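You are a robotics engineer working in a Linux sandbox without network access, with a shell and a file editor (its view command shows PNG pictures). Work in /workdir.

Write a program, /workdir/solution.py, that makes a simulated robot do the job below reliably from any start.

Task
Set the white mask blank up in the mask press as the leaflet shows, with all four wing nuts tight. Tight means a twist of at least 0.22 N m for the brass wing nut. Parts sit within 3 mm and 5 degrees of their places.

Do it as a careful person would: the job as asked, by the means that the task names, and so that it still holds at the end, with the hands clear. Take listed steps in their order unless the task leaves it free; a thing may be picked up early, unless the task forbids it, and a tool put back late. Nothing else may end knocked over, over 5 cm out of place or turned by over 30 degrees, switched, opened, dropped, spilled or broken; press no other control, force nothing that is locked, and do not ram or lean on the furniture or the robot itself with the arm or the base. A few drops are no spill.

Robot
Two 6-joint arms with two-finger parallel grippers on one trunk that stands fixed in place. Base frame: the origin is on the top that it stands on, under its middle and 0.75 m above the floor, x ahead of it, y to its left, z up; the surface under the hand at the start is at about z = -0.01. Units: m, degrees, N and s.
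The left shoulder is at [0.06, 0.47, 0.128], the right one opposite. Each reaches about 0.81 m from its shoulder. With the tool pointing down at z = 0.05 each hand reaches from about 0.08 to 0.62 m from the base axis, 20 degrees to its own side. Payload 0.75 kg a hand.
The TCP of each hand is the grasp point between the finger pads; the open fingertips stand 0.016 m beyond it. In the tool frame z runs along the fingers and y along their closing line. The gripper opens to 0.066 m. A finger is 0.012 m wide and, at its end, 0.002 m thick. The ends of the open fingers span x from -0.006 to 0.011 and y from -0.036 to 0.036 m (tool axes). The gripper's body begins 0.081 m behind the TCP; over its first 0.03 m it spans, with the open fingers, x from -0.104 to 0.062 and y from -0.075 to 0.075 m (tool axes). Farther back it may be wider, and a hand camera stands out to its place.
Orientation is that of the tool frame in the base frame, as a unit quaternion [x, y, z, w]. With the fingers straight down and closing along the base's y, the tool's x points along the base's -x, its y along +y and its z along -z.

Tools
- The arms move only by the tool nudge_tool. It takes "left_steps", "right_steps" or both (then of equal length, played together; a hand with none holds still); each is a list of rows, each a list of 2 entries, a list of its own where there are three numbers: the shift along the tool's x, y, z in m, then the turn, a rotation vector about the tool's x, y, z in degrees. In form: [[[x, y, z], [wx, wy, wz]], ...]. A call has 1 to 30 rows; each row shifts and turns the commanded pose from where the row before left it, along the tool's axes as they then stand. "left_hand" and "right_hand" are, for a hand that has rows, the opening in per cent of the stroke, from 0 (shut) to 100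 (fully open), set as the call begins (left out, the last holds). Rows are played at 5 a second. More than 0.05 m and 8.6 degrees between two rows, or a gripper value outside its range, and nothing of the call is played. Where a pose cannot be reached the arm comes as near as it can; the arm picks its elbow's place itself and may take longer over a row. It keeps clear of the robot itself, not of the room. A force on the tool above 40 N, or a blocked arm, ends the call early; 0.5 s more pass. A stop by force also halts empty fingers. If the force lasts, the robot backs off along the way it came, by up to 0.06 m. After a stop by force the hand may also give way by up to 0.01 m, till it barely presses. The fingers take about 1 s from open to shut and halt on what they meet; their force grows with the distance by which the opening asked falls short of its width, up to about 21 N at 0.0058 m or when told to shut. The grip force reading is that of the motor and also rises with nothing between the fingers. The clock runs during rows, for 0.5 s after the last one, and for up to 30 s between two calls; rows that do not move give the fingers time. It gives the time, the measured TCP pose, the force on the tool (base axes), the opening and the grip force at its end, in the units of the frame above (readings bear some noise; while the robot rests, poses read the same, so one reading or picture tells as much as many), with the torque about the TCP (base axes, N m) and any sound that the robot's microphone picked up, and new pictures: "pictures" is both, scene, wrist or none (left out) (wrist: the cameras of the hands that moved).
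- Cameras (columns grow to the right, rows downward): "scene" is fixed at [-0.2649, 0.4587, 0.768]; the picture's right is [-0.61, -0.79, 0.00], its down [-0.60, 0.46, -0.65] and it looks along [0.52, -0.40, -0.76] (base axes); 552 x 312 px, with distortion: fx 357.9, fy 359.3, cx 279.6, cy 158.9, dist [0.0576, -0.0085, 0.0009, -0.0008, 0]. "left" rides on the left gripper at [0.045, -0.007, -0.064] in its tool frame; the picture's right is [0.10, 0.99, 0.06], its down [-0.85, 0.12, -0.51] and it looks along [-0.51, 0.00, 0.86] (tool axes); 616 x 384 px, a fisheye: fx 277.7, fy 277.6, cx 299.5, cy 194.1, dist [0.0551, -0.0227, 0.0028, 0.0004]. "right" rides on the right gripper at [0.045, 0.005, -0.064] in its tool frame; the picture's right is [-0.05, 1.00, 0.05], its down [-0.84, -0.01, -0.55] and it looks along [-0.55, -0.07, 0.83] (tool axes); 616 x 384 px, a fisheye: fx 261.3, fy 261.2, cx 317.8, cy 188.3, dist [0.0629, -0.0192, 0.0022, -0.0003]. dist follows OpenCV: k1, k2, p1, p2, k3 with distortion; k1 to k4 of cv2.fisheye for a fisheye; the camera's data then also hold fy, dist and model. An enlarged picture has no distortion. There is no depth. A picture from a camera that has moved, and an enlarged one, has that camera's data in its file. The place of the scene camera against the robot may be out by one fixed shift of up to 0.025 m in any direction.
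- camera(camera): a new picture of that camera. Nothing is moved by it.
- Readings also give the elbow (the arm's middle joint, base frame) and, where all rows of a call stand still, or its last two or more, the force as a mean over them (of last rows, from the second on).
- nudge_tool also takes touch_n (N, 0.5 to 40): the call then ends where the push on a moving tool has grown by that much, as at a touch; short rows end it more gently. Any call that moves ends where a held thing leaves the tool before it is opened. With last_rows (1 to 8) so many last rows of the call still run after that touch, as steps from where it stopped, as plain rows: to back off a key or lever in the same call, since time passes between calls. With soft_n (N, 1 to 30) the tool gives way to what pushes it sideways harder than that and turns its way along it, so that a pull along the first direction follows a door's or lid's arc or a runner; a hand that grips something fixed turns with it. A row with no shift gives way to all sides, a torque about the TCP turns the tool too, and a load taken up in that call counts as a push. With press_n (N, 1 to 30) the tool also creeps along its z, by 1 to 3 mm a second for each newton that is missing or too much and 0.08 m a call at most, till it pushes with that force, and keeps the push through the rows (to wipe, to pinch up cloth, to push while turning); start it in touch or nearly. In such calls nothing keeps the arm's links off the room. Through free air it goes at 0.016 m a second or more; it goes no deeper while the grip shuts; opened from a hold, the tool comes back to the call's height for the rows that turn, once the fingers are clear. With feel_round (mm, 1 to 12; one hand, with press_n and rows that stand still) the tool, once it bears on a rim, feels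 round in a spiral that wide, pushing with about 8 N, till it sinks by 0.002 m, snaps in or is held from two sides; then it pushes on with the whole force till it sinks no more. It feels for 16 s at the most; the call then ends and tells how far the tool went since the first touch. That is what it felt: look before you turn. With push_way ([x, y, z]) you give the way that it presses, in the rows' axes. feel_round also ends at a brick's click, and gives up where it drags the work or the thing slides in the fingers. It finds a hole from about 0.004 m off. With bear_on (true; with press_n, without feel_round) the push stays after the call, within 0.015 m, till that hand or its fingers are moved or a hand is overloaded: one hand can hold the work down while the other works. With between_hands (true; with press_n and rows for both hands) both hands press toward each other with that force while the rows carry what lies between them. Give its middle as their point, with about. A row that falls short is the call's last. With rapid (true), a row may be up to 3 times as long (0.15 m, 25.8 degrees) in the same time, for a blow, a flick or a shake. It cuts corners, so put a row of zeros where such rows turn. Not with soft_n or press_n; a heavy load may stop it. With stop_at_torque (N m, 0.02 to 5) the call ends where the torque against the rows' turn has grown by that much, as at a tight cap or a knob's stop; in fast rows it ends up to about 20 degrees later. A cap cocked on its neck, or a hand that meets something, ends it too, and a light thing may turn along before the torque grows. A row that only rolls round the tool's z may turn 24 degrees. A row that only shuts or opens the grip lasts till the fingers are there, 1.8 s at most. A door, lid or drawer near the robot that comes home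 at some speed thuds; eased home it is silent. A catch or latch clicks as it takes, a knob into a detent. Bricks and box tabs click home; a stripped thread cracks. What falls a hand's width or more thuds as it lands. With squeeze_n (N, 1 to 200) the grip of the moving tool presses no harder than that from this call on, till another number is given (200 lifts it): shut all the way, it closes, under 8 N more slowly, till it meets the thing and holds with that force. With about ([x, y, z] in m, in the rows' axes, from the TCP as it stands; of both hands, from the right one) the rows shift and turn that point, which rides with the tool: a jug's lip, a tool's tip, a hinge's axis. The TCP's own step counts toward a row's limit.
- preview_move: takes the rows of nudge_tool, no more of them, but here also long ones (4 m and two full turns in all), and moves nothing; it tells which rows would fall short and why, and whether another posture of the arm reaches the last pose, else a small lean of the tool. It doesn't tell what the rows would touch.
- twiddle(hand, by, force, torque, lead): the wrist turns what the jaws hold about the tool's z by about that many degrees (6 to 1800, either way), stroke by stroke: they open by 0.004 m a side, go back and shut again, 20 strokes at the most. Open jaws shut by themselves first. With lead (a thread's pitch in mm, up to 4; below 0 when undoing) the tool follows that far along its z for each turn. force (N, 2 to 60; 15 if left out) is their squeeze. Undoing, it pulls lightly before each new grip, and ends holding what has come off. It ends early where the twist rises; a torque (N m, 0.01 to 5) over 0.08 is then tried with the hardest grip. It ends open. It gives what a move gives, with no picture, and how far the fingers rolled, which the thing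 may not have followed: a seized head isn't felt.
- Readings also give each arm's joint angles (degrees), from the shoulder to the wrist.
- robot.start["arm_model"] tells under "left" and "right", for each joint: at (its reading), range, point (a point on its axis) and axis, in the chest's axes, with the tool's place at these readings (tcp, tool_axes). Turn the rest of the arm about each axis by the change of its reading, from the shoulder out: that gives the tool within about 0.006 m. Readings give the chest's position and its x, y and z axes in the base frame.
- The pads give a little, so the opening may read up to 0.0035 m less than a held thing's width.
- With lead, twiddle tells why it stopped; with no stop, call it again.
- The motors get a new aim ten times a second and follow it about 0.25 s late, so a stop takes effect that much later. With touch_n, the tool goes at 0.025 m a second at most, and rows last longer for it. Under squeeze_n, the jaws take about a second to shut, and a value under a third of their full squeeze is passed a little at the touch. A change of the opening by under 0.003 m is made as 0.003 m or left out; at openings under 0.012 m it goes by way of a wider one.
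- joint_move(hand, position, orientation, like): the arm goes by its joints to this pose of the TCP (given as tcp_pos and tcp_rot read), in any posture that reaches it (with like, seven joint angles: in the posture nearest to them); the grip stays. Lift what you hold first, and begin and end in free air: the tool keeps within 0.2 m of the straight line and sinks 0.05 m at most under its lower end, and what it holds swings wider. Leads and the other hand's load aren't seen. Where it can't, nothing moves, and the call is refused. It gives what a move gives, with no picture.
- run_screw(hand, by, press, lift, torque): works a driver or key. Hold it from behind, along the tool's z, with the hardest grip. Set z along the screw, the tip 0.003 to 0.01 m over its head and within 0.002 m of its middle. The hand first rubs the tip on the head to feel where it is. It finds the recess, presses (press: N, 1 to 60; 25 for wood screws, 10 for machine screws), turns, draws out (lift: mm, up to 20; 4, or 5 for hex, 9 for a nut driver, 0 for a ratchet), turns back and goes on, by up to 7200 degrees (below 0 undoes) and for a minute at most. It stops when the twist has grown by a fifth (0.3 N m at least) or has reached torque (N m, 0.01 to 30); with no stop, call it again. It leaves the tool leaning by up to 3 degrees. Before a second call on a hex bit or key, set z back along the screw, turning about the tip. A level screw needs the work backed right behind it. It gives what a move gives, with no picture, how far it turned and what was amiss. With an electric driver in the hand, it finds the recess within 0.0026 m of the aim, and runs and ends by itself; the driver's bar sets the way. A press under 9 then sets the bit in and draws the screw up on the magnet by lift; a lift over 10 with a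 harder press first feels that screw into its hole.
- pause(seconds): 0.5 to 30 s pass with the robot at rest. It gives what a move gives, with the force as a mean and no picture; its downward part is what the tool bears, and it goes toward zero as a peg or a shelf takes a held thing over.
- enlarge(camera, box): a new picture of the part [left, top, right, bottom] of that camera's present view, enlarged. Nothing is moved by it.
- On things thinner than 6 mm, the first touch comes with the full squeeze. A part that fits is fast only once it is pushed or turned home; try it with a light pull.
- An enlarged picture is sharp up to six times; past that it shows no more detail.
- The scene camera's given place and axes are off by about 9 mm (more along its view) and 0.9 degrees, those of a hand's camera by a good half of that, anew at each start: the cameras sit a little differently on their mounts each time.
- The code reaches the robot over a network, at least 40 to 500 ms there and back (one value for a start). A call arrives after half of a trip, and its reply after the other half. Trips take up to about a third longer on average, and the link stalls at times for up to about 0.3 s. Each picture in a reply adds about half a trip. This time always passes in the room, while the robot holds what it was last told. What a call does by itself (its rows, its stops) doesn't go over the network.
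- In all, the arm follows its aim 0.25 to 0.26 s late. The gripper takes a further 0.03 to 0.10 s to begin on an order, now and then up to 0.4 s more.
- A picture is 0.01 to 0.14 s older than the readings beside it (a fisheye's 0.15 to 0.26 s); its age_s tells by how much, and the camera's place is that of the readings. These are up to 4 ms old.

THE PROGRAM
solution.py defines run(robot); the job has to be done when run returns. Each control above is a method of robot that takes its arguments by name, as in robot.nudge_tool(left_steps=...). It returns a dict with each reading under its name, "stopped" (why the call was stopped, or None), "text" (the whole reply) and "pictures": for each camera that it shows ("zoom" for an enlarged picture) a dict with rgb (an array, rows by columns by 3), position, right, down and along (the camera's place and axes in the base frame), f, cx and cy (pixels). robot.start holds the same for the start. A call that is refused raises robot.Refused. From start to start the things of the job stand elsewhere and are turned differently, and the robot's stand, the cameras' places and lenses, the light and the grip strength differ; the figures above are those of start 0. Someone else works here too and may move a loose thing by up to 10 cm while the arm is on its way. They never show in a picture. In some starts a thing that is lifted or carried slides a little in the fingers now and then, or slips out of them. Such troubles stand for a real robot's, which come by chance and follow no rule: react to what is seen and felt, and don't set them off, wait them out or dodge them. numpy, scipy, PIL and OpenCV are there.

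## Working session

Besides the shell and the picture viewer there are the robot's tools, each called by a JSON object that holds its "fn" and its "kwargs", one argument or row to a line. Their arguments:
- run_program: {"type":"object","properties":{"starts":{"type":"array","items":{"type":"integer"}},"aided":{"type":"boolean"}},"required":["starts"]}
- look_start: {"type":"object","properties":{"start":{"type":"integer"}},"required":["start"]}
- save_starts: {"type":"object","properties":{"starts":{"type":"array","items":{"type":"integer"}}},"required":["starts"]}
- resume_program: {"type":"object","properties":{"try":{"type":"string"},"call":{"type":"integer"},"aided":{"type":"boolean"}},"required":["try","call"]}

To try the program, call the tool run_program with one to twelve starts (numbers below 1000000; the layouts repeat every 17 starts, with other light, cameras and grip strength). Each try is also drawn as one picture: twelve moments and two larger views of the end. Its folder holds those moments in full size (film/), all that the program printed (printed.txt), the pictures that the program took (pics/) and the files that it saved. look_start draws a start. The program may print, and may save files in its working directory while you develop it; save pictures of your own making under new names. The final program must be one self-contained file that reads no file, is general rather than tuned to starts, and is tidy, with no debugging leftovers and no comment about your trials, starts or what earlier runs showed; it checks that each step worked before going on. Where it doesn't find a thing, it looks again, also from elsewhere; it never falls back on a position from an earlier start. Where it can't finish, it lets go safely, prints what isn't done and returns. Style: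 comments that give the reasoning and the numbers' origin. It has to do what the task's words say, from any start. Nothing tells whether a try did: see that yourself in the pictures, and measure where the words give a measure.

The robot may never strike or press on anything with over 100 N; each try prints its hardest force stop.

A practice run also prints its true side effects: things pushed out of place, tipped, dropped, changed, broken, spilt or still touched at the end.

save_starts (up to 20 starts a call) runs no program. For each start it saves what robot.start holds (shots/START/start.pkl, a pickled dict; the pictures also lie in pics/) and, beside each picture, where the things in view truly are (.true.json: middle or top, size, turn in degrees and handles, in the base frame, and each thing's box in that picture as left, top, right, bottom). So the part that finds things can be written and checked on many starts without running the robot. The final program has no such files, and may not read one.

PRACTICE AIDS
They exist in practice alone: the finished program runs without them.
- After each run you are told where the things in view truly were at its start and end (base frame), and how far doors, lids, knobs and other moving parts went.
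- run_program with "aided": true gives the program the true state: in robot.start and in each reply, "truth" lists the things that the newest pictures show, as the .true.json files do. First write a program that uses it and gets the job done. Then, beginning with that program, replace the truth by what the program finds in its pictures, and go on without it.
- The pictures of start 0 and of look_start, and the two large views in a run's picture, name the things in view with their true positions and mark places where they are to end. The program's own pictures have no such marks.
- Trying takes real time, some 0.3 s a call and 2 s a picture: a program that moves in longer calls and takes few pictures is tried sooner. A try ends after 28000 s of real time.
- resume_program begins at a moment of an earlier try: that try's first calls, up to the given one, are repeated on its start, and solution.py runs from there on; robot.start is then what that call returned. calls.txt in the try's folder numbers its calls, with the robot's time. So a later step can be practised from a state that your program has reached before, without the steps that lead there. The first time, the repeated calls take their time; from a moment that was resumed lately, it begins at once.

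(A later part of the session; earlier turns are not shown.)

View /workdir/tmp/a.png

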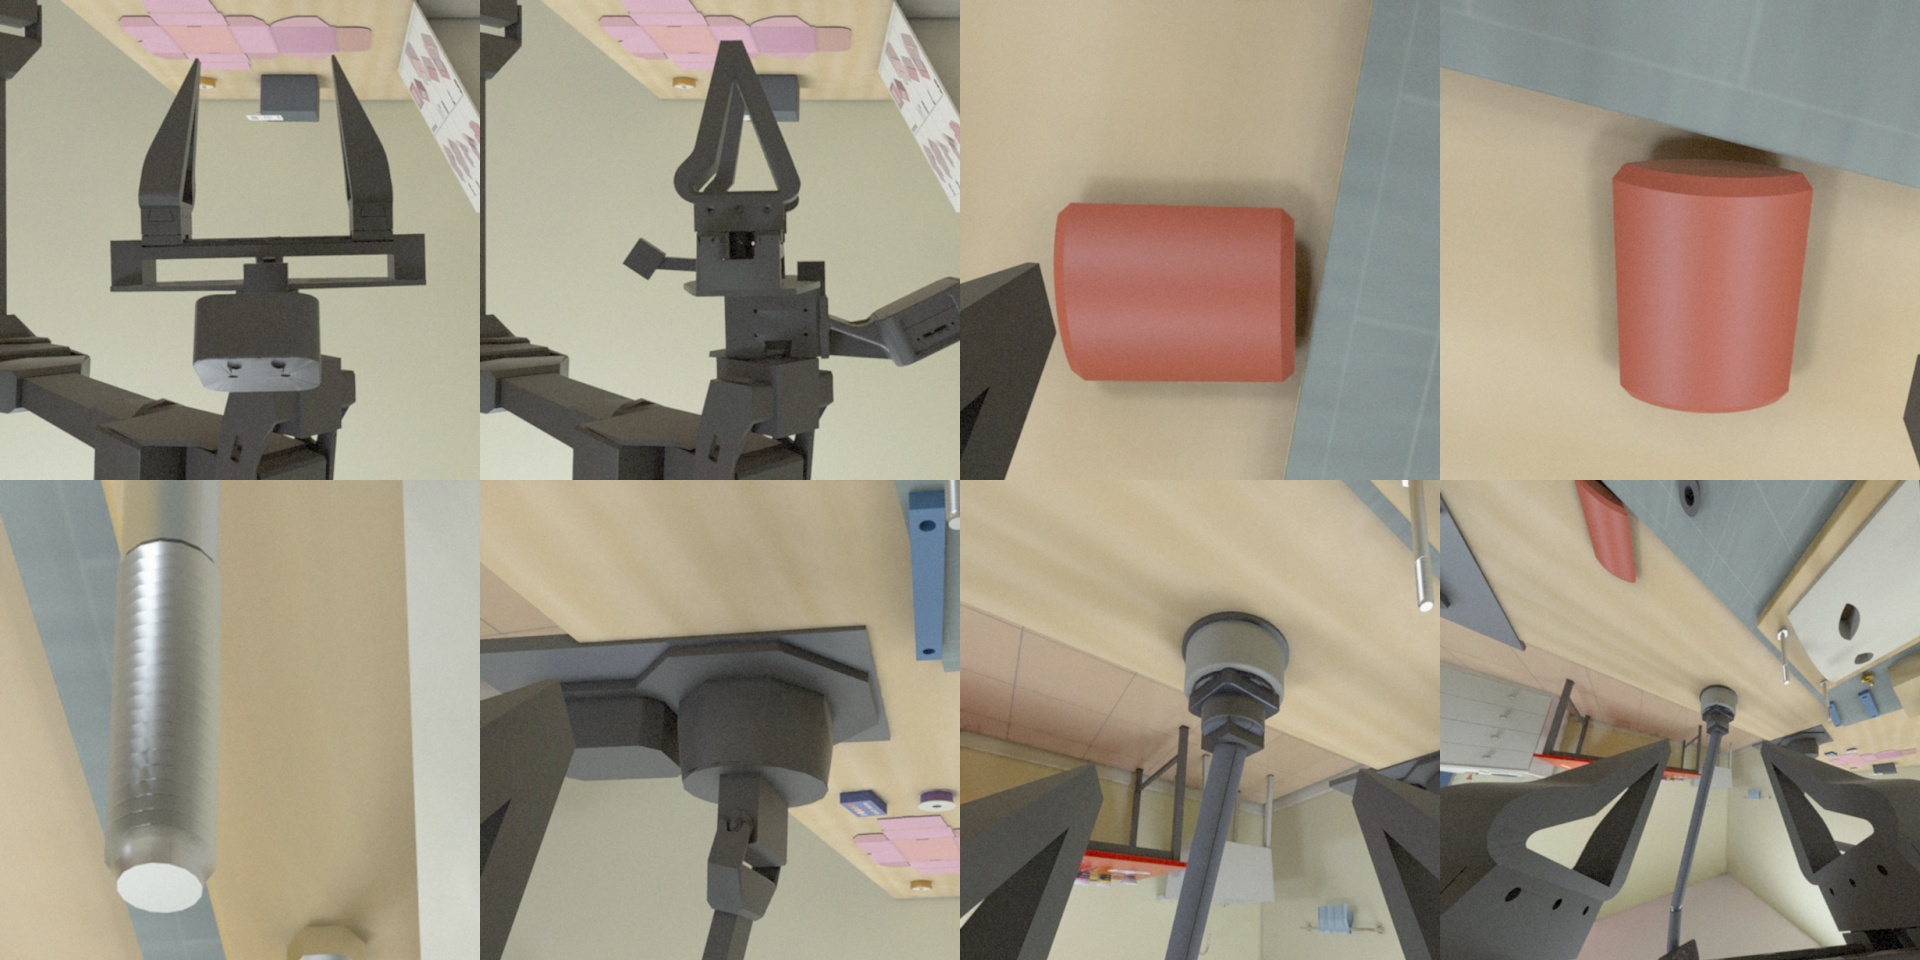

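```bash
cd /workdir && ls -la . src exp tmp runs && cat src/a_geometry.py src/b_shapes.py
```

```text
.:
total 72
drwxr-xr-x  9 agent agent 4096 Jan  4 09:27 .
drwxr-xr-x 22 root  root  4096 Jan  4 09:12 ..
-rw-r--r--  1 agent agent 9127 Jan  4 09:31 dev_models.py
drwxr-xr-x  2 agent agent 4096 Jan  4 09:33 exp
-rw-r--r--  1 agent agent  614 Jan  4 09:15 mont.py
drwxr-xr-x  2 agent agent 4096 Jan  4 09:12 pics
-rw-r--r--  1 agent agent  868 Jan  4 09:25 plot.py
-rwxr-xr-x  1 agent agent  103 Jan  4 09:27 py
drwxr-xr-x  7 agent agent 4096 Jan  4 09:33 runs
drwxr-xr-x 24 agent agent 4096 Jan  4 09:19 shots
-rw-r--r--  1 agent agent 6627 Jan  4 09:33 solution.py
drwxr-xr-x  2 agent agent 4096 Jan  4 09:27 src
drwxr-xr-x  3 agent agent 4096 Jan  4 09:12 start0
drwxr-xr-x  2 agent agent 4096 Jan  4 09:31 tmp

exp:
total 28
drwxr-xr-x 2 agent agent 4096 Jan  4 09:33 .
drwxr-xr-x 9 agent agent 4096 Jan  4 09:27 ..
-rw-r--r-- 1 agent agent 5216 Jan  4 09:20 base.py
-rw-r--r-- 1 agent agent 1289 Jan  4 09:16 e1.py
-rw-r--r-- 1 agent agent 2620 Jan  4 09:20 e2.py
-rw-r--r-- 1 agent agent 1411 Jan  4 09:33 e3.py

runs:
total 40
drwxr-xr-x 7 agent agent  4096 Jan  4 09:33 .
drwxr-xr-x 9 agent agent  4096 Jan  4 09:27 ..
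drwxr-xr-x 4 agent agent  4096 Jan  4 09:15 002_start5
drwxr-xr-x 3 agent agent  4096 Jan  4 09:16 003_start5
drwxr-xr-x 4 agent agent  4096 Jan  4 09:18 004_start5
drwxr-xr-x 4 agent agent 16384 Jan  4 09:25 006_start9
drwxr-xr-x 4 agent agent  4096 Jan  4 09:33 007_start10

src:
total 20
drwxr-xr-x 2 agent agent 4096 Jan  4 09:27 .
drwxr-xr-x 9 agent agent 4096 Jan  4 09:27 ..
-rw-r--r-- 1 agent agent 2143 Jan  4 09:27 a_geometry.py
-rw-r--r-- 1 agent agent 5180 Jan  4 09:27 b_shapes.py

tmp:
total 6020
drwxr-xr-x 2 agent agent    4096 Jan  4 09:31 .
drwxr-xr-x 9 agent agent    4096 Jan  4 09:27 ..
-rw-r--r-- 1 agent agent 2439278 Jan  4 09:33 a.png
-rw-r--r-- 1 agent agent 3646565 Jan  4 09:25 b.png
-rw-r--r-- 1 agent agent    1191 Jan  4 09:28 bar.pkl
-rw-r--r-- 1 agent agent    1449 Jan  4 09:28 block.pkl
-rw-r--r-- 1 agent agent     985 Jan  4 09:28 collar.pkl
-rw-r--r-- 1 agent agent     278 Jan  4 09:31 fM.pkl
-rw-r--r-- 1 agent agent     682 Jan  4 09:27 m1.py
-rw-r--r-- 1 agent agent    1180 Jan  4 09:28 m2.py
-rw-r--r-- 1 agent agent    1240 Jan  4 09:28 m3.py
-rw-r--r-- 1 agent agent    1370 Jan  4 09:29 m4.py
-rw-r--r-- 1 agent agent     361 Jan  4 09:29 m5.py
-rw-r--r-- 1 agent agent    2474 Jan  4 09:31 m6.py
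-rw-r--r-- 1 agent agent    1223 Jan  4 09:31 m7.py
-rw-r--r-- 1 agent agent     278 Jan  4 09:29 maskW.pkl
-rw-r--r-- 1 agent agent    2344 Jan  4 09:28 mould.pkl
-rw-r--r-- 1 agent agent    1984 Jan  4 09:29 nut.pkl
-rw-r--r-- 1 agent agent    5106 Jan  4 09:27 press.pkl
import itertools

import cv2
import numpy as np
from scipy.optimize import least_squares
from scipy.spatial import ConvexHull
from scipy.spatial.transform import Rotation

cv2.setNumThreads(1)

# ---------------------------------------------------------------------------
# Geometry. Lengths are in mm and angles in degrees; poses are 4 x 4 matrices.
# ---------------------------------------------------------------------------

UP = np.array([0.0, 0.0, 1.0])
norm = np.linalg.norm


def rot(vector):
    """The rotation matrix of a rotation vector."""
    return cv2.Rodrigues(np.radians(np.asarray(vector, float)))[0]


def rotvec(matrix):
    return np.degrees(Rotation.from_matrix(matrix[:3, :3]).as_rotvec())


def pose(place=(0, 0, 0), turn=(0, 0, 0)):
    """A pose from a place and a rotation vector or matrix."""
    T = np.eye(4)
    T[:3, :3] = turn if np.ndim(turn) == 2 else rot(turn)
    T[:3, 3] = place
    return T


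def turned(x=0.0, y=0.0, z=0.0):
    return pose(turn=(x, y, z))


def shifted(x=0.0, y=0.0, z=0.0):
    return pose((x, y, z))


def inv(T):
    return pose(-T[:3, :3].T @ T[:3, 3], T[:3, :3].T)


def apply(T, points):
    return np.asarray(points, float) @ T[:3, :3].T + T[:3, 3]


def about(point, turn):
    """The motion that turns about a point."""
    return pose(point, turn) @ pose(-np.asarray(point, float))


def unit(v):
    return v / (norm(v, axis=-1, keepdims=True) + 1e-12)


def angle_between(a, b):
    return float(np.degrees(np.arccos(np.clip(unit(a) @ unit(b), -1, 1))))


def swing(a, b):
    """The shortest turn from direction a to direction b."""
    return unit(np.cross(a, b)) * angle_between(a, b)


def heading(v):
    return float(np.degrees(np.arctan2(v[1], v[0])))


def tilt(T):
    return angle_between(T[:3, 2], UP)


def apart(A, B):
    """The distance and the angle between two poses."""
    return norm(A[:3, 3] - B[:3, 3]), norm(rotvec(A[:3, :3].T @ B[:3, :3]))


def blend(A, B, share):
    """The pose part of the way from A to B."""
    turn = rotvec(A[:3, :3].T @ B[:3, :3])
    return pose(A[:3, 3] + share * (B[:3, 3] - A[:3, 3]), A[:3, :3] @ rot(share * turn))
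# ---------------------------------------------------------------------------
# Shapes: edges to match in pictures, and convex solids that hide or collide.
# ---------------------------------------------------------------------------

class Shape:
    """Rows of `edges`: a point, the edge's direction, the normals of the two
    faces that meet there. An edge shows if it is a crease or lies on the
    outline. `solids` are the corner points of convex pieces."""

    def __init__(self, edges=(), solids=()):
        self.edges = np.concatenate(edges) if len(edges) else np.zeros((0, 4, 3))
        self.solids = [np.reshape(s, (-1, 3)) for s in solids]
        self.crease = np.sum(self.edges[:, 2] * self.edges[:, 3], 1) < 0.8
        self._planes = None

    def __add__(self, other):
        return Shape([self.edges, other.edges], self.solids + other.solids)

    def moved(self, T, scale=1.0):
        edges = self.edges @ T[:3, :3].T
        edges[:, 0] = edges[:, 0] * scale + T[:3, 3]
        return Shape([edges], [apply(T, s * scale) for s in self.solids])

    @property
    def corners(self):
        return np.concatenate(self.solids)

    @property
    def planes(self):
        """For each solid: its face planes and a ball that holds it."""
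        if self._planes is None:
            self._planes = []
            for s in self.solids:
                faces = np.unique(ConvexHull(s).equations.round(4), axis=0)
                middle = (s.min(0) + s.max(0)) / 2
                self._planes.append((faces.astype(np.float32), middle, norm(s - middle, axis=1).max()))
        return self._planes

    def hides(self, points, eye, grow):
        """Which points are hidden from the eye by the solids, grown by `grow`."""
        hidden = np.zeros(len(points), bool)
        rays = eye - points
        lengths = np.sum(rays * rays, 1)
        for faces, middle, radius in self.planes:
            along = np.clip(np.sum((middle - points) * rays, 1) / lengths, 0, 1)
            near = np.flatnonzero(~hidden & (norm(points + along[:, None] * rays - middle, axis=1) < radius + grow))
            if len(near):
                height = points[near].astype(np.float32) @ faces[:, :3].T + (faces[:, 3] - grow)
                rate = rays[near].astype(np.float32) @ faces[:, :3].T + 1e-9
                cut = -height / rate
                enter = np.where(rate < 0, cut, 0).max(1).clip(0)
                leave = np.where(rate > 0, cut, 1).min(1).clip(None, 1)
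                hidden[near] = enter < leave
        return hidden

    def clearance(self, points, far=30.0):
        """About how far each point is outside the solids (`far` at most)."""
        gap = np.full(len(points), far)
        for faces, middle, radius in self.planes:
            near = np.flatnonzero(norm(points - middle, axis=1) < radius + far)
            if len(near):
                gap[near] = np.minimum(gap[near], (points[near] @ faces[:, :3].T + faces[:, 3]).max(1))
        return gap


def sample_edges(starts, ends, left, right, pitch):
    counts = np.maximum(1, np.round(norm(ends - starts, axis=1) / pitch)).astype(int)
    index = np.repeat(np.arange(len(counts)), counts)
    share = np.concatenate([(np.arange(n) + 0.5) / n for n in counts])[:, None]
    way = (ends - starts)[index]
    return np.stack([starts[index] + share * way, unit(way), left[index], right[index]], 1)


def loft(rings, pitch):
    """A solid through stacked rings of points, anticlockwise seen from the last."""
    rings = np.array(rings, float)
    ahead = np.roll(rings, -1, 1)
    walls = unit(np.cross(ahead[1:] - rings[:-1], rings[1:] - ahead[:-1]))
    caps = [unit(np.cross(rings[k], ahead[k]).sum(0)) * np.ones_like(rings[k]) for k in (0, -1)]
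    faces = [-caps[0], *walls, caps[1]]
    edges = [sample_edges(rings[k], ahead[k], faces[k], faces[k + 1], pitch) for k in range(len(rings))]
    edges += [sample_edges(rings[k], rings[k + 1], wall, np.roll(wall, 1, 0), pitch) for k, wall in enumerate(walls)]
    return Shape(edges, [rings])


def rim(ring, normal, pitch):
    """The mouth of a hole in a face; it shows whenever that face does."""
    normal = normal * np.ones_like(ring)
    return Shape([sample_edges(ring, np.roll(ring, -1, 0), normal, 0 * normal, pitch)])


def at_height(outline, z):
    return np.column_stack([outline, z * np.ones(len(outline))])


def upright(profile, y):
    """An outline in x and z, set at y."""
    return at_height(profile, y)[:, [0, 2, 1]]


def circle(diameter, n=24):
    a = np.arange(n) * 2 * np.pi / n
    return diameter / 2 * np.column_stack([np.cos(a), np.sin(a)])


def oblong(length, width):
    return np.array([[1, 1], [-1, 1], [-1, -1], [1, -1]]) * [length / 2, width / 2]


def almond(length, width, n=12):
    """The eye's outline: two circular arcs."""
    radius = (length ** 2 + width ** 2) / (4 * width)
    a = np.arcsin(length / 2 / radius) * np.linspace(1, -1, n, endpoint=False)
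    arc = np.column_stack([radius * np.sin(a), radius * np.cos(a) - radius + width / 2])
    return np.vstack([arc, -arc])


def prism(outline, low, high, pitch):
    return loft([at_height(outline, low), at_height(outline, high)], pitch)
```

```bash
cd /workdir && cat dev_models.py && cat exp/base.py && cat py mont.py plot.py
```

```text
exec(open('/workdir/src/a_geometry.py').read());exec(open('/workdir/src/b_shapes.py').read())
import pickle,glob
from mont import mont
np.set_printoptions(precision=2,suppress=True,linewidth=200)
def eyes(p):
    return [almond(p['el'],p['ew'])@rot([0,0,s*p['ea']])[:2,:2].T+[s*p['ex'],p['ey']] for s in(1,-1)]
def dome(p,x,y=0): return p['top']-p['R']+np.sqrt(p['R']**2-x*x)-p.get('cy',0)*((y-p.get('y0',0))/50)**2
def press(p):
    S=prism(oblong(224,p['W']),0,p['H'],6)
    x=np.linspace(1,-1,21)*p['dx']
    D=loft([upright(np.vstack([np.c_[x,dome(p,x,y)],[[-p['dx'],p['H']],[p['dx'],p['H']]]]),y) for y in (p['dy1'],p['dy0'])],5)
    S+=D
    for e in eyes(p):
        S+=rim(at_height(e,dome(p,e[:,0],e[:,1])+p['ez']),unit(np.c_[e[:,0],0*e[:,0],np.sqrt(p['R']**2-e[:,0]**2)]),2)
    for c in oblong(2*p['sx'],2*p['sy']):
        S+=loft([at_height(circle(d,16)+c,z) for d,z in((p['sd'],p['hz']),(p['sd'],p['sz']-p['ch']),(p['td'],p['sz']))],4)
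        S+=prism(circle(p['hd'],6)[:,::-1][::-1]+c,p['H'],p['hz'],3)
    return S
P_press=dict(W=174,H=15,dx=88,dy0=-52,dy1=52,top=56,R=120,el=42,ew=20,ea=7,ex=35,ey=2,ez=0,sx=78,sy=69,sd=7.8,td=6.5,sz=110,ch=.8,hz=20,hd=14)
class V:
    def __init__(s,f):
        d=pickle.load(open(f+'.pkl','rb'));s.d=d;s.bgr=cv2.imread(f+'.png');s.name=f
        U,_,W=np.linalg.svd(np.c_[d['right'],d['down'],d['along']])
        s.T=pose(d['position']*1e3,U@W);s.f=d['f'];s.c=np.array([d['cx'],d['cy']])
        s.im=cv2.GaussianBlur(np.log(s.bgr.astype(np.float32)+25),(0,0),.8)
        h=d['hand'];r=d['read'];s.tool=pose(np.array(r[h+'_tcp_pos'])*1e3,Rotation.from_quat(r[h+'_tcp_rot']).as_matrix());s.w=r[h+'_width']*1e3
        s.q=np.delete(r[h+'_joint angles'],2)
    def px(s,X): return X[:,:2]/X[:,2:].clip(1)*s.f+s.c
def fingers(w,g=0):
    F=loft([[[22,w/2,-60],[22,w/2+45,-60],[-22,w/2+45,-60],[-22,w/2,-60]],[[6,w/2,16],[6,w/2+2,16],[-6,w/2+2,16],[-6,w/2,16]]],4)
    return F+F.moved(turned(z=180))
def visible(v,S,M,fing=True):
    eye=inv(M)[:3,3];E=S.edges;to=unit(eye-E[:,0]);a=np.sum(to*E[:,2],1);b=np.sum(to*E[:,3],1)
    ok=(a*b<0)|(S.crease&(np.maximum(a,b)>.1))
    X=apply(M,E[:,0]);u=v.px(X);ok&=(X[:,2]>10)&(u>6).all(1)&(u<609).all(1)
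    i=np.flatnonzero(ok);i=i[~S.hides(E[i,0],eye,-.5)]
    if fing:
        C=inv(v.tool)@v.T;i=i[~fingers(v.w).hides(apply(C,X[i]),C[:3,3],6)]
    return i
def search(v,S,M,i,R,sig):
    E=S.edges[i];X=apply(M,E[:,0]);u=v.px(X);t=unit(v.px(X+.1*E[:,1]@M[:3,:3].T)-u);n=t[:,::-1]*[1,-1]
    s=np.arange(-R-1,R+2.)
    pr=0
    for o in(-1.5,0,1.5):
        G=(u[:,None]+s[None,:,None]*n[:,None]+o*t[:,None]).astype(np.float32);pr=pr+cv2.remap(v.im,G[...,0],G[...,1],1,borderMode=1)/3
    g=norm(pr[:,2:]-pr[:,:-2],axis=2);s=s[1:-1]
    pk=np.zeros_like(g,bool);pk[:,1:-1]=(g[:,1:-1]>=g[:,2:])&(g[:,1:-1]>g[:,:-2])
    sc=np.where(pk,g/(g+.1),0)*np.exp(-.5*(s/sig)**2);k=sc.argmax(1).clip(1,len(s)-2);r=np.arange(len(k))
    a,b,c=g[r,k-1],g[r,k],g[r,k+1];off=s[k]+(.5*(a-c)/(a-2*b+c-1e-9)).clip(-.5,.5)
    return u+off[:,None]*n,n,np.clip((b-.03)/.1,0,1)*pk[r,k]
def jac(v,X,n,c):
    g=np.c_[n,-np.sum(n*X[:,:2],1)/X[:,2]]*v.f/X[:,2:]
    return np.c_[g,np.cross(X-c,g)*np.pi/180]
def fit(v,S,M,Rs=(30,20,12,8,5,3,3),fing=True):
    for R in Rs:
        i=visible(v,S,M,fing)
        if len(i)<10: return M,0
        m,n,w=search(v,S,M,i,R,R*.7)
        for it in range(4):
            X=apply(M,S.edges[i,0]);c=X.mean(0);r=np.sum((m-v.px(X))*n,1);J=jac(v,X,n,c);W=w/(1+(r/(R*.25))**2)
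            d=np.linalg.solve(J.T@(J*W[:,None])+np.eye(6)*R*R*.03,J.T@(W*r));M=pose(d[:3])@about(c,d[3:])@M
    return M,np.mean(w*np.exp(-.5*r*r))
def multi(v,S,M,n=12,st=7,sr=2.5,**k):
    rng=np.random.default_rng(0);best=None
    for j in range(n):
        M0=pose(rng.normal(0,st,3)*(j>0))@about(M[:3,3],rng.normal(0,sr,3)*(j>0))@M
        r=fit(v,S,M0,**k)
        if best is None or r[1]>best[1]: best=r
    return best
def draw(v,S,M,fing=True,gain=1):
    im=cv2.convertScaleAbs(v.bgr,alpha=gain)
    for p in v.px(apply(M,S.edges[visible(v,S,M,fing),0])): cv2.circle(im,tuple(int(x*16) for x in p),16,(0,255,0),-1,cv2.LINE_AA,4)
    return im
def bundle(fn,p,free,vs,Ms,Rs=(8,6,5,4,3,3),fing=True,damp=.3):
    p=dict(p);Ms=list(Ms)
    for R in Rs:
        S=fn(p);D=[]
        for k in free:
            for e in(.002,-.002):
                S2=fn({**p,k:p[k]+e})
                if len(S2.edges)==len(S.edges) and np.abs(S2.edges[:,0]-S.edges[:,0]).max()<.1: break
            D.append((S2.edges[:,0]-S.edges[:,0])/e)
        D=np.stack(D,2);K=len(free);dp=np.zeros(K)
        obs=[]
        for v,M in zip(vs,Ms):
            i=visible(v,S,M,fing);obs.append((i,*search(v,S,M,i,R,R*.7)))
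        for it in range(4):
            H=np.eye(K+6*len(vs))*damp*R;g=np.zeros(len(H));sc=[]
            for a,(v,M,(i,m,n,w)) in enumerate(zip(vs,Ms,obs)):
                X=apply(M,S.edges[i,0]+D[i]@dp);r=np.sum((m-v.px(X))*n,1);J=jac(v,X,n,M[:3,3]);W=w/(1+(r/(R*.25))**2)
                J=np.c_[np.einsum('ni,nik->nk',J[:,:3]@M[:3,:3],D[i]),J];ix=np.r_[:K,K+6*a:K+6*a+6]
                H[np.ix_(ix,ix)]+=J.T@(J*W[:,None]);g[ix]+=J.T@(W*r);sc.append(np.mean(w*np.exp(-.5*r*r)))
            d=np.linalg.solve(H,g);dp+=d[:K]
            for a in range(len(vs)):
                e=d[K+6*a:K+6*a+6];Ms[a]=pose(e[:3])@about(Ms[a][:3,3],e[3:])@Ms[a]
        for k,x in zip(free,dp): p[k]+=x
    print(np.array(sc));print({k:round(float(x),2) for k,x in p.items()})
    return p,Ms
def truthpose(v,name,k=0):
    t=[t for t in json.load(open('/workdir/shots/9/pics/000_scene.true.json'))['things'] if name in t['name']][k]
    return pose([t['centre'][0]*1e3,t['centre'][1]*1e3,t['foot_top_z'][0]*1e3],[0,0,t['yaw']])
import json
def frames(q,side):
    S=np.array([60,-470*side,128.])
    A=rot([0,0,side*q[0]]);E=S+A@rot([0,q[1]+11.23,0])[:,2]*305.85
    F=A@rot([0,q[1]+q[2]-90,0]);W=E+F[:,0]*300
    G=F@rot([side*q[3],0,0]);H=G@rot([0,q[4],0]);R=H@rot([side*q[5],0,0])@rot([0,90,0])
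    return pose(W+R[:,2]*199.74,R),np.array([S,S,E,W,W,W]),np.array([side*UP,A[:,1],A[:,1],side*F[:,0],G[:,1],side*H[:,0]])
def grav(q,side):
    T,P,A=frames(q,side)
    ms=[(.8,P[1]+.68*(P[2]-P[1])),(.74,P[2]+.6*(P[3]-P[2])),(.9,apply(T,[-8,0,-100]))]
    tau=np.zeros(6)
    for k,(m,c) in enumerate(ms):
        for j in range((2,3,6)[k]): tau[j]+=np.cross(c-P[j],[0,0,-9.81e-3*m])@A[j]
    return tau
def block(p):
    return loft([at_height(almond(l,w),z) for l,w,z in((p['l0'],p['w0'],0),(p['l'],p['w'],p['c0']),(p['l'],p['w'],51.2-p['c1']),(p['l1'],p['w1'],51.2))],1.5)
P_block=dict(l=39.5,w=17.9,l0=35,w0=14.5,l1=35,w1=14.5,c0=2.5,c1=2.5)
def collar(p):
    return prism(circle(18,32),0,p['h'],1.2)+rim(at_height(circle(p['d']),p['h']),UP,1.2)+rim(at_height(circle(p['d']),0),-UP,1.2)
P_collar=dict(h=9.4,d=8.4)
def bar(p):
    S=prism(oblong(p['w'],163.2),0,p['h'],3)
    for s in(1,-1): S+=rim(at_height(circle(p['d'],16)+[0,s*p['y']],p['h']),UP,2)
    return S
P_bar=dict(w=19,h=11.4,d=8.5,y=68.5)
def mould(p):
    x=np.linspace(-1,1,21)*97.5;prof=np.vstack([[[97.5,p['h']],[-97.5,p['h']]],np.c_[x,np.sqrt(p['R']**2-x*x)-np.sqrt(p['R']**2-97.5**2)]])
    S=loft([upright(prof,y) for y in(p['w']/2,-p['w']/2)],4)
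    for e in eyes(p): S+=rim(at_height(e,p['h']),UP,2)
    return S+prism(oblong(p['hx'],p['hy'])+[0,p['hc']],p['h'],p['hz'],3)
P_mould=dict(h=48,w=102.4,R=145,el=42,ew=19.5,ea=10,ex=37.1,ey=-3.8,hx=18,hy=40,hc=0,hz=69.5)
def nut(p):
    S=prism(circle(17.1,32),0,p['h'],1.2)+rim(at_height(circle(p['d']),p['h']),UP,1.2)
    prof=np.array([[p[f'x{k}'],p[f'z{k}']] for k in range(7)])
    W=loft([upright(prof,y) for y in(p['t']/2,-p['t']/2)],1.2)
    return S+W+W.moved(turned(z=180))
P_nut=dict(h=9.5,d=7.6,t=3.6,x0=7.5,z0=2,x1=13.5,z1=5,x2=19.5,z2=13,x3=19.5,z3=18,x4=17,z4=20.3,x5=12.5,z5=19,x6=6.5,z6=9.5)
def fing(p,w):
    S=Shape()
    for s in(1,-1):
        base=np.array([[p['xa'],p['yi'],-30],[p['xo'],p['yo'],-30],[p['xb'],p['yo'],-30],[p['xb'],p['yi'],-30]])
        tip=np.array([[p['x0'],p['y0'],p['z1']],[p['x0'],p['y0']+p['t'],p['z1']],[p['x1'],p['y0']+p['t'],p['z1']],[p['x1'],p['y0'],p['z1']]])
        r=(np.array([base,tip])+[0,w/2,0])*[1,s,1]
        L=loft(r[:,::s],1.0);L=Shape([L.edges[L.edges[:,0,2]>-22]],L.solids);S+=L
    return S
P_fing=dict(xa=20.8,yi=4.2,xo=17,yo=29,xb=-16,x0=11,x1=1.25,y0=0,t=1.5,z1=14)
class VS(V):
    def __init__(s,st,h):
        D=pickle.load(open(f'/workdir/shots/{st}/start.pkl','rb'));d=D['pictures'][h];s.d=d;s.name=f'{st}{h}'
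        U,_,W=np.linalg.svd(np.c_[d['right'],d['down'],d['along']]);s.T=pose(d['position']*1e3,U@W);s.f=300.;s.c=np.array([308.,308])
        x,y=np.meshgrid((np.arange(616)-308)/300,(np.arange(616)-308)/300);r=np.hypot(x,y)+1e-9;t=np.arctan(r);k=d['dist'];e=t*(1+k[0]*t**2+k[1]*t**4+k[2]*t**6+k[3]*t**8)/r
        s.bgr=cv2.remap(d['rgb'][:,:,::-1].copy(),(x*e*d['f']+d['cx']).astype('f4'),(y*e*d['fy']+d['cy']).astype('f4'),1,borderMode=1)
        s.im=cv2.GaussianBlur(np.log(s.bgr.astype(np.float32)+25),(0,0),.8)
        s.tool=pose(np.array(D[h+'_tcp_pos'])*1e3,Rotation.from_quat(D[h+'_tcp_rot']).as_matrix());s.w=D[h+'_width']*1e3
import time, pickle, os
import numpy as np, cv2
from scipy.spatial.transform import Rotation as Rot
np.set_printoptions(precision=2,suppress=True,linewidth=200)
def rv(v): return Rot.from_rotvec(np.radians(v)).as_matrix()
def lg(R): return np.degrees(Rot.from_matrix(R).as_rotvec())
def pose(R,p):
    T=np.eye(4);T[:3,:3]=R;T[:3,3]=p;return T
def down(p,yaw=0,pitch=0,roll=0): return pose(rv([0,0,yaw])@np.diag([-1.,1,-1])@rv([0,pitch,0])@rv([roll,0,0]),p)
class A:
    def __init__(s,robot,h):
        s.r=robot;s.h=h;s.last=robot.start;s.cmd=s.T.copy()
    @property
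    def T(s): return pose(Rot.from_quat(s.last[s.h+'_tcp_rot']).as_matrix(),s.last[s.h+'_tcp_pos'])
    def rows(s,rows,hand=None,**k):
        if hand is not None: k[s.h+'_hand']=hand
        s.last=s.r.nudge_tool(**{s.h+'_steps':rows},**k)
        for a,b in rows: s.cmd=s.cmd@pose(rv(b),a)
        if s.last['stopped']: print('STOP',s.last['stopped'])
        return s.last
    def go(s,G,step=.03,ang=7,still=0,**k):
        C=s.cmd.copy();w=lg(C[:3,:3].T@G[:3,:3]);d=G[:3,3]-C[:3,3]
        n=max(1,int(np.ceil(max(np.linalg.norm(d)/step,np.linalg.norm(w)/ang))))
        rows=[[((C[:3,:3]@rv(w*i/n)).T@d/n).tolist(),(w/n).tolist()] for i in range(n)]+[[[0,0,0],[0,0,0]]]*still
        for i in range(0,len(rows),30):
            s.rows(rows[i:i+30],**k)
            if s.last['stopped']: break
        return s.last
    def rep(s,tag=''):
        l=s.last;h=s.h
        print(tag,h[0],'t',l['time_s'],'pos',s.T[:3,3]*1e3,'err',(s.T[:3,3]-s.cmd[:3,3])*1e3,lg(s.T[:3,:3]@s.cmd[:3,:3].T),'F',l[h+'_wrist_force'],l[h+'_wrist_torque'],'q',l[h+'_joint angles'],'w',l[h+'_width'])
def save(name,r,arm=None):
    for k,p in r['pictures'].items():
        cv2.imwrite(f'{name}_{k}.png',p['rgb'][:,:,::-1])
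        d={a:b for a,b in p.items() if a!='rgb'}
        d['truth']=r.get('truth')
        if arm: d['read']={a:b for a,b in arm.last.items() if a not in('pictures','truth')};d['hand']=arm.h;d['cmd']=arm.cmd
        pickle.dump(d,open(f'{name}_{k}.pkl','wb'))
def proj(p,X):
    X=np.atleast_2d(X)-p['position'];x,y,z=X@p['right'],X@p['down'],X@p['along']
    if p.get('model')=='fisheye':
        r=np.hypot(x,y)+1e-12;t=np.arctan2(r,z);k=p['dist'];d=t*(1+k[0]*t**2+k[1]*t**4+k[2]*t**6+k[3]*t**8);x,y=x/r*d,y/r*d
    else:
        x,y=x/z,y/z
        if p.get('model')=='radial':
            k=p['dist'];r2=x*x+y*y;s=1+k[0]*r2+k[1]*r2*r2;x,y=x*s+2*k[2]*x*y+k[3]*(r2+2*x*x),y*s+k[2]*(r2+2*y*y)+2*k[3]*x*y
    return np.c_[x*p['f']+p['cx'],y*p.get('fy',p['f'])+p['cy']]
def zoom(robot,cam,p,X,half):
    u=proj(p,X)[0];H,W=p['rgb'].shape[:2]
    hx=half*(W/H if cam=='scene' else 1)
    u=np.clip(u,[hx,half],[W-hx,H-half])
    return robot.enlarge(camera=cam,box=[int(u[0]-hx),int(u[1]-half),int(u[0]+hx),int(u[1]+half)])
class Kin:
    def __init__(s,start,h):
        m=start['arm_model'][h];P=np.array(m['point']);s.side=np.sign(m['axis'][0][2])
        s.S=P[1]+np.round(start['chest position'],3)
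        s.L1=np.linalg.norm(P[3]-P[1]);s.L2=np.linalg.norm(P[5]-P[3]);s.L3=np.linalg.norm(m['tcp']-P[5])
        out=rv([0,0,s.side*m['at'][0]])[:,0]
        s.a=np.degrees(np.arctan2((P[3]-P[1])@out,(P[3]-P[1])[2]))-m['at'][1]
        s.lim=np.delete(np.array(m['range']),2,0)
    def fk(s,q):
        A=rv([0,0,s.side*q[0]]);E=s.S+A@rv([0,q[1]+s.a,0])[:,2]*s.L1
        F=A@rv([0,q[1]+q[2]-90,0]);W=E+F[:,0]*s.L2
        R=F@rv([s.side*q[3],0,0])@rv([0,q[4],0])@rv([s.side*q[5],0,0])@rv([0,90,0])
        return pose(R,W+R[:,2]*s.L3)
    def ik(s,T):
        W=T[:3,3]-T[:3,2]*s.L3-s.S;yaw=np.degrees(np.arctan2(W[1],W[0]));r=np.hypot(*W[:2]);d=np.linalg.norm(W)
        c=(s.L1**2+d*d-s.L2**2)/(2*s.L1*d)
        if abs(c)>1: return None
        up=np.degrees(np.arctan2(r,W[2])-np.arccos(c))
        bend=180-np.degrees(np.arccos((s.L1**2+s.L2**2-d*d)/(2*s.L1*s.L2)))
        q2=up-s.a;q3=bend+s.a
        M=(rv([0,0,yaw])@rv([0,q2+q3-90,0])).T@T[:3,:3]@rv([0,-90,0])
        a,b,c=Rot.from_matrix(M).as_euler('XYX',degrees=True)
        return np.array([s.side*yaw,q2,q3,s.side*a,b,s.side*c])
    def ok(s,q,m=3): return q is not None and (q>s.lim[:,0]+m).all() and (q<s.lim[:,1]-m).all() and q[2]>22 and q[4]>10
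class B(A):
    def __init__(s,robot,h):
        super().__init__(robot,h);s.k=Kin(robot.start,h)
    @property
    def q(s): return np.delete(s.last[s.h+'_joint angles'],2)
    def path(s,Ts,still=0,**k):
        rows=[];C=s.cmd
        for T in Ts:
            D=np.linalg.inv(C)@T;rows.append([D[:3,3].tolist(),lg(D[:3,:3]).tolist()]);C=T
        rows+=[[[0,0,0],[0,0,0]]]*still
        for i in range(0,len(rows),30):
            kk=dict(k)
            if i+30<len(rows): kk.pop('pictures',None)
            s.rows(rows[i:i+30],**kk)
            if s.last['stopped']: break
        return s.last
    def jgo(s,G,zmin=None,**k):
        q0,q1=s.k.ik(s.cmd),s.k.ik(G);n=1
        while 1:
            Ts=[s.k.fk(q0+(q1-q0)*i/n) for i in range(n+1)]
            for i,T in enumerate(Ts): T[:3,3]=s.cmd[:3,3]+(G[:3,3]-s.cmd[:3,3])*i/n
            if all(np.linalg.norm(a[:3,3]-b[:3,3])<.04 and np.linalg.norm(lg(a[:3,:3].T@b[:3,:3]))<8.3 for a,b in zip(Ts,Ts[1:])): break
            n+=1
        return s.path(Ts[1:],**k)
#!/bin/bash
PYTHONPATH=/workdir:$PYTHONPATH OMP_NUM_THREADS=1 OPENBLAS_NUM_THREADS=1 exec python3 "$@"
import sys,cv2,numpy as np
def mont(files,cols,out,scale=1):
    ims=[cv2.imread(f) if isinstance(f,str) else f for f in files]
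    ims=[cv2.resize(i,None,fx=scale,fy=scale,interpolation=cv2.INTER_CUBIC if scale>1 else cv2.INTER_AREA) for i in ims]
    h=max(i.shape[0] for i in ims);w=max(i.shape[1] for i in ims)
    rows=(len(ims)+cols-1)//cols
    M=np.zeros((rows*h,cols*w,3),np.uint8)
    for k,i in enumerate(ims):
        M[k//cols*h:k//cols*h+i.shape[0],k%cols*w:k%cols*w+i.shape[1]]=i
    cv2.imwrite(out,M)
if __name__=='__main__':
    mont(sys.argv[4:],int(sys.argv[2]),sys.argv[1],float(sys.argv[3]))
import cv2,numpy as np
COL=[(0,0,255),(0,160,0),(255,0,0),(0,160,200),(200,0,200),(160,160,0),(0,0,0),(120,120,120)]
def plot(series,w=400,h=300,title='',lines=True,equal=False):
    im=np.full((h,w,3),255,np.uint8)
    X=np.concatenate([np.asarray(s[0],float) for s in series]);Y=np.concatenate([np.asarray(s[1],float) for s in series])
    x0,x1,y0,y1=X.min(),X.max()+1e-9,Y.min(),Y.max()+1e-9
    for k,s in enumerate(series):
        P=np.c_[45+(np.asarray(s[0])-x0)/(x1-x0)*(w-55),h-20-(np.asarray(s[1])-y0)/(y1-y0)*(h-40)].astype(np.int32)
        if lines: cv2.polylines(im,[P],False,COL[k%8],1,cv2.LINE_AA)
        for p in P: cv2.circle(im,tuple(map(int,p)),2,COL[k%8],-1)
    for t,p in((f'{y1:.2f}',(0,22)),(f'{y0:.2f}',(0,h-20)),(f'{x0:.2f}',(40,h-4)),(f'{x1:.2f}',(w-50,h-4)),(title,(60,12))): cv2.putText(im,t,p,0,.4,(0,0,0),1,cv2.LINE_AA)
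    return im
```

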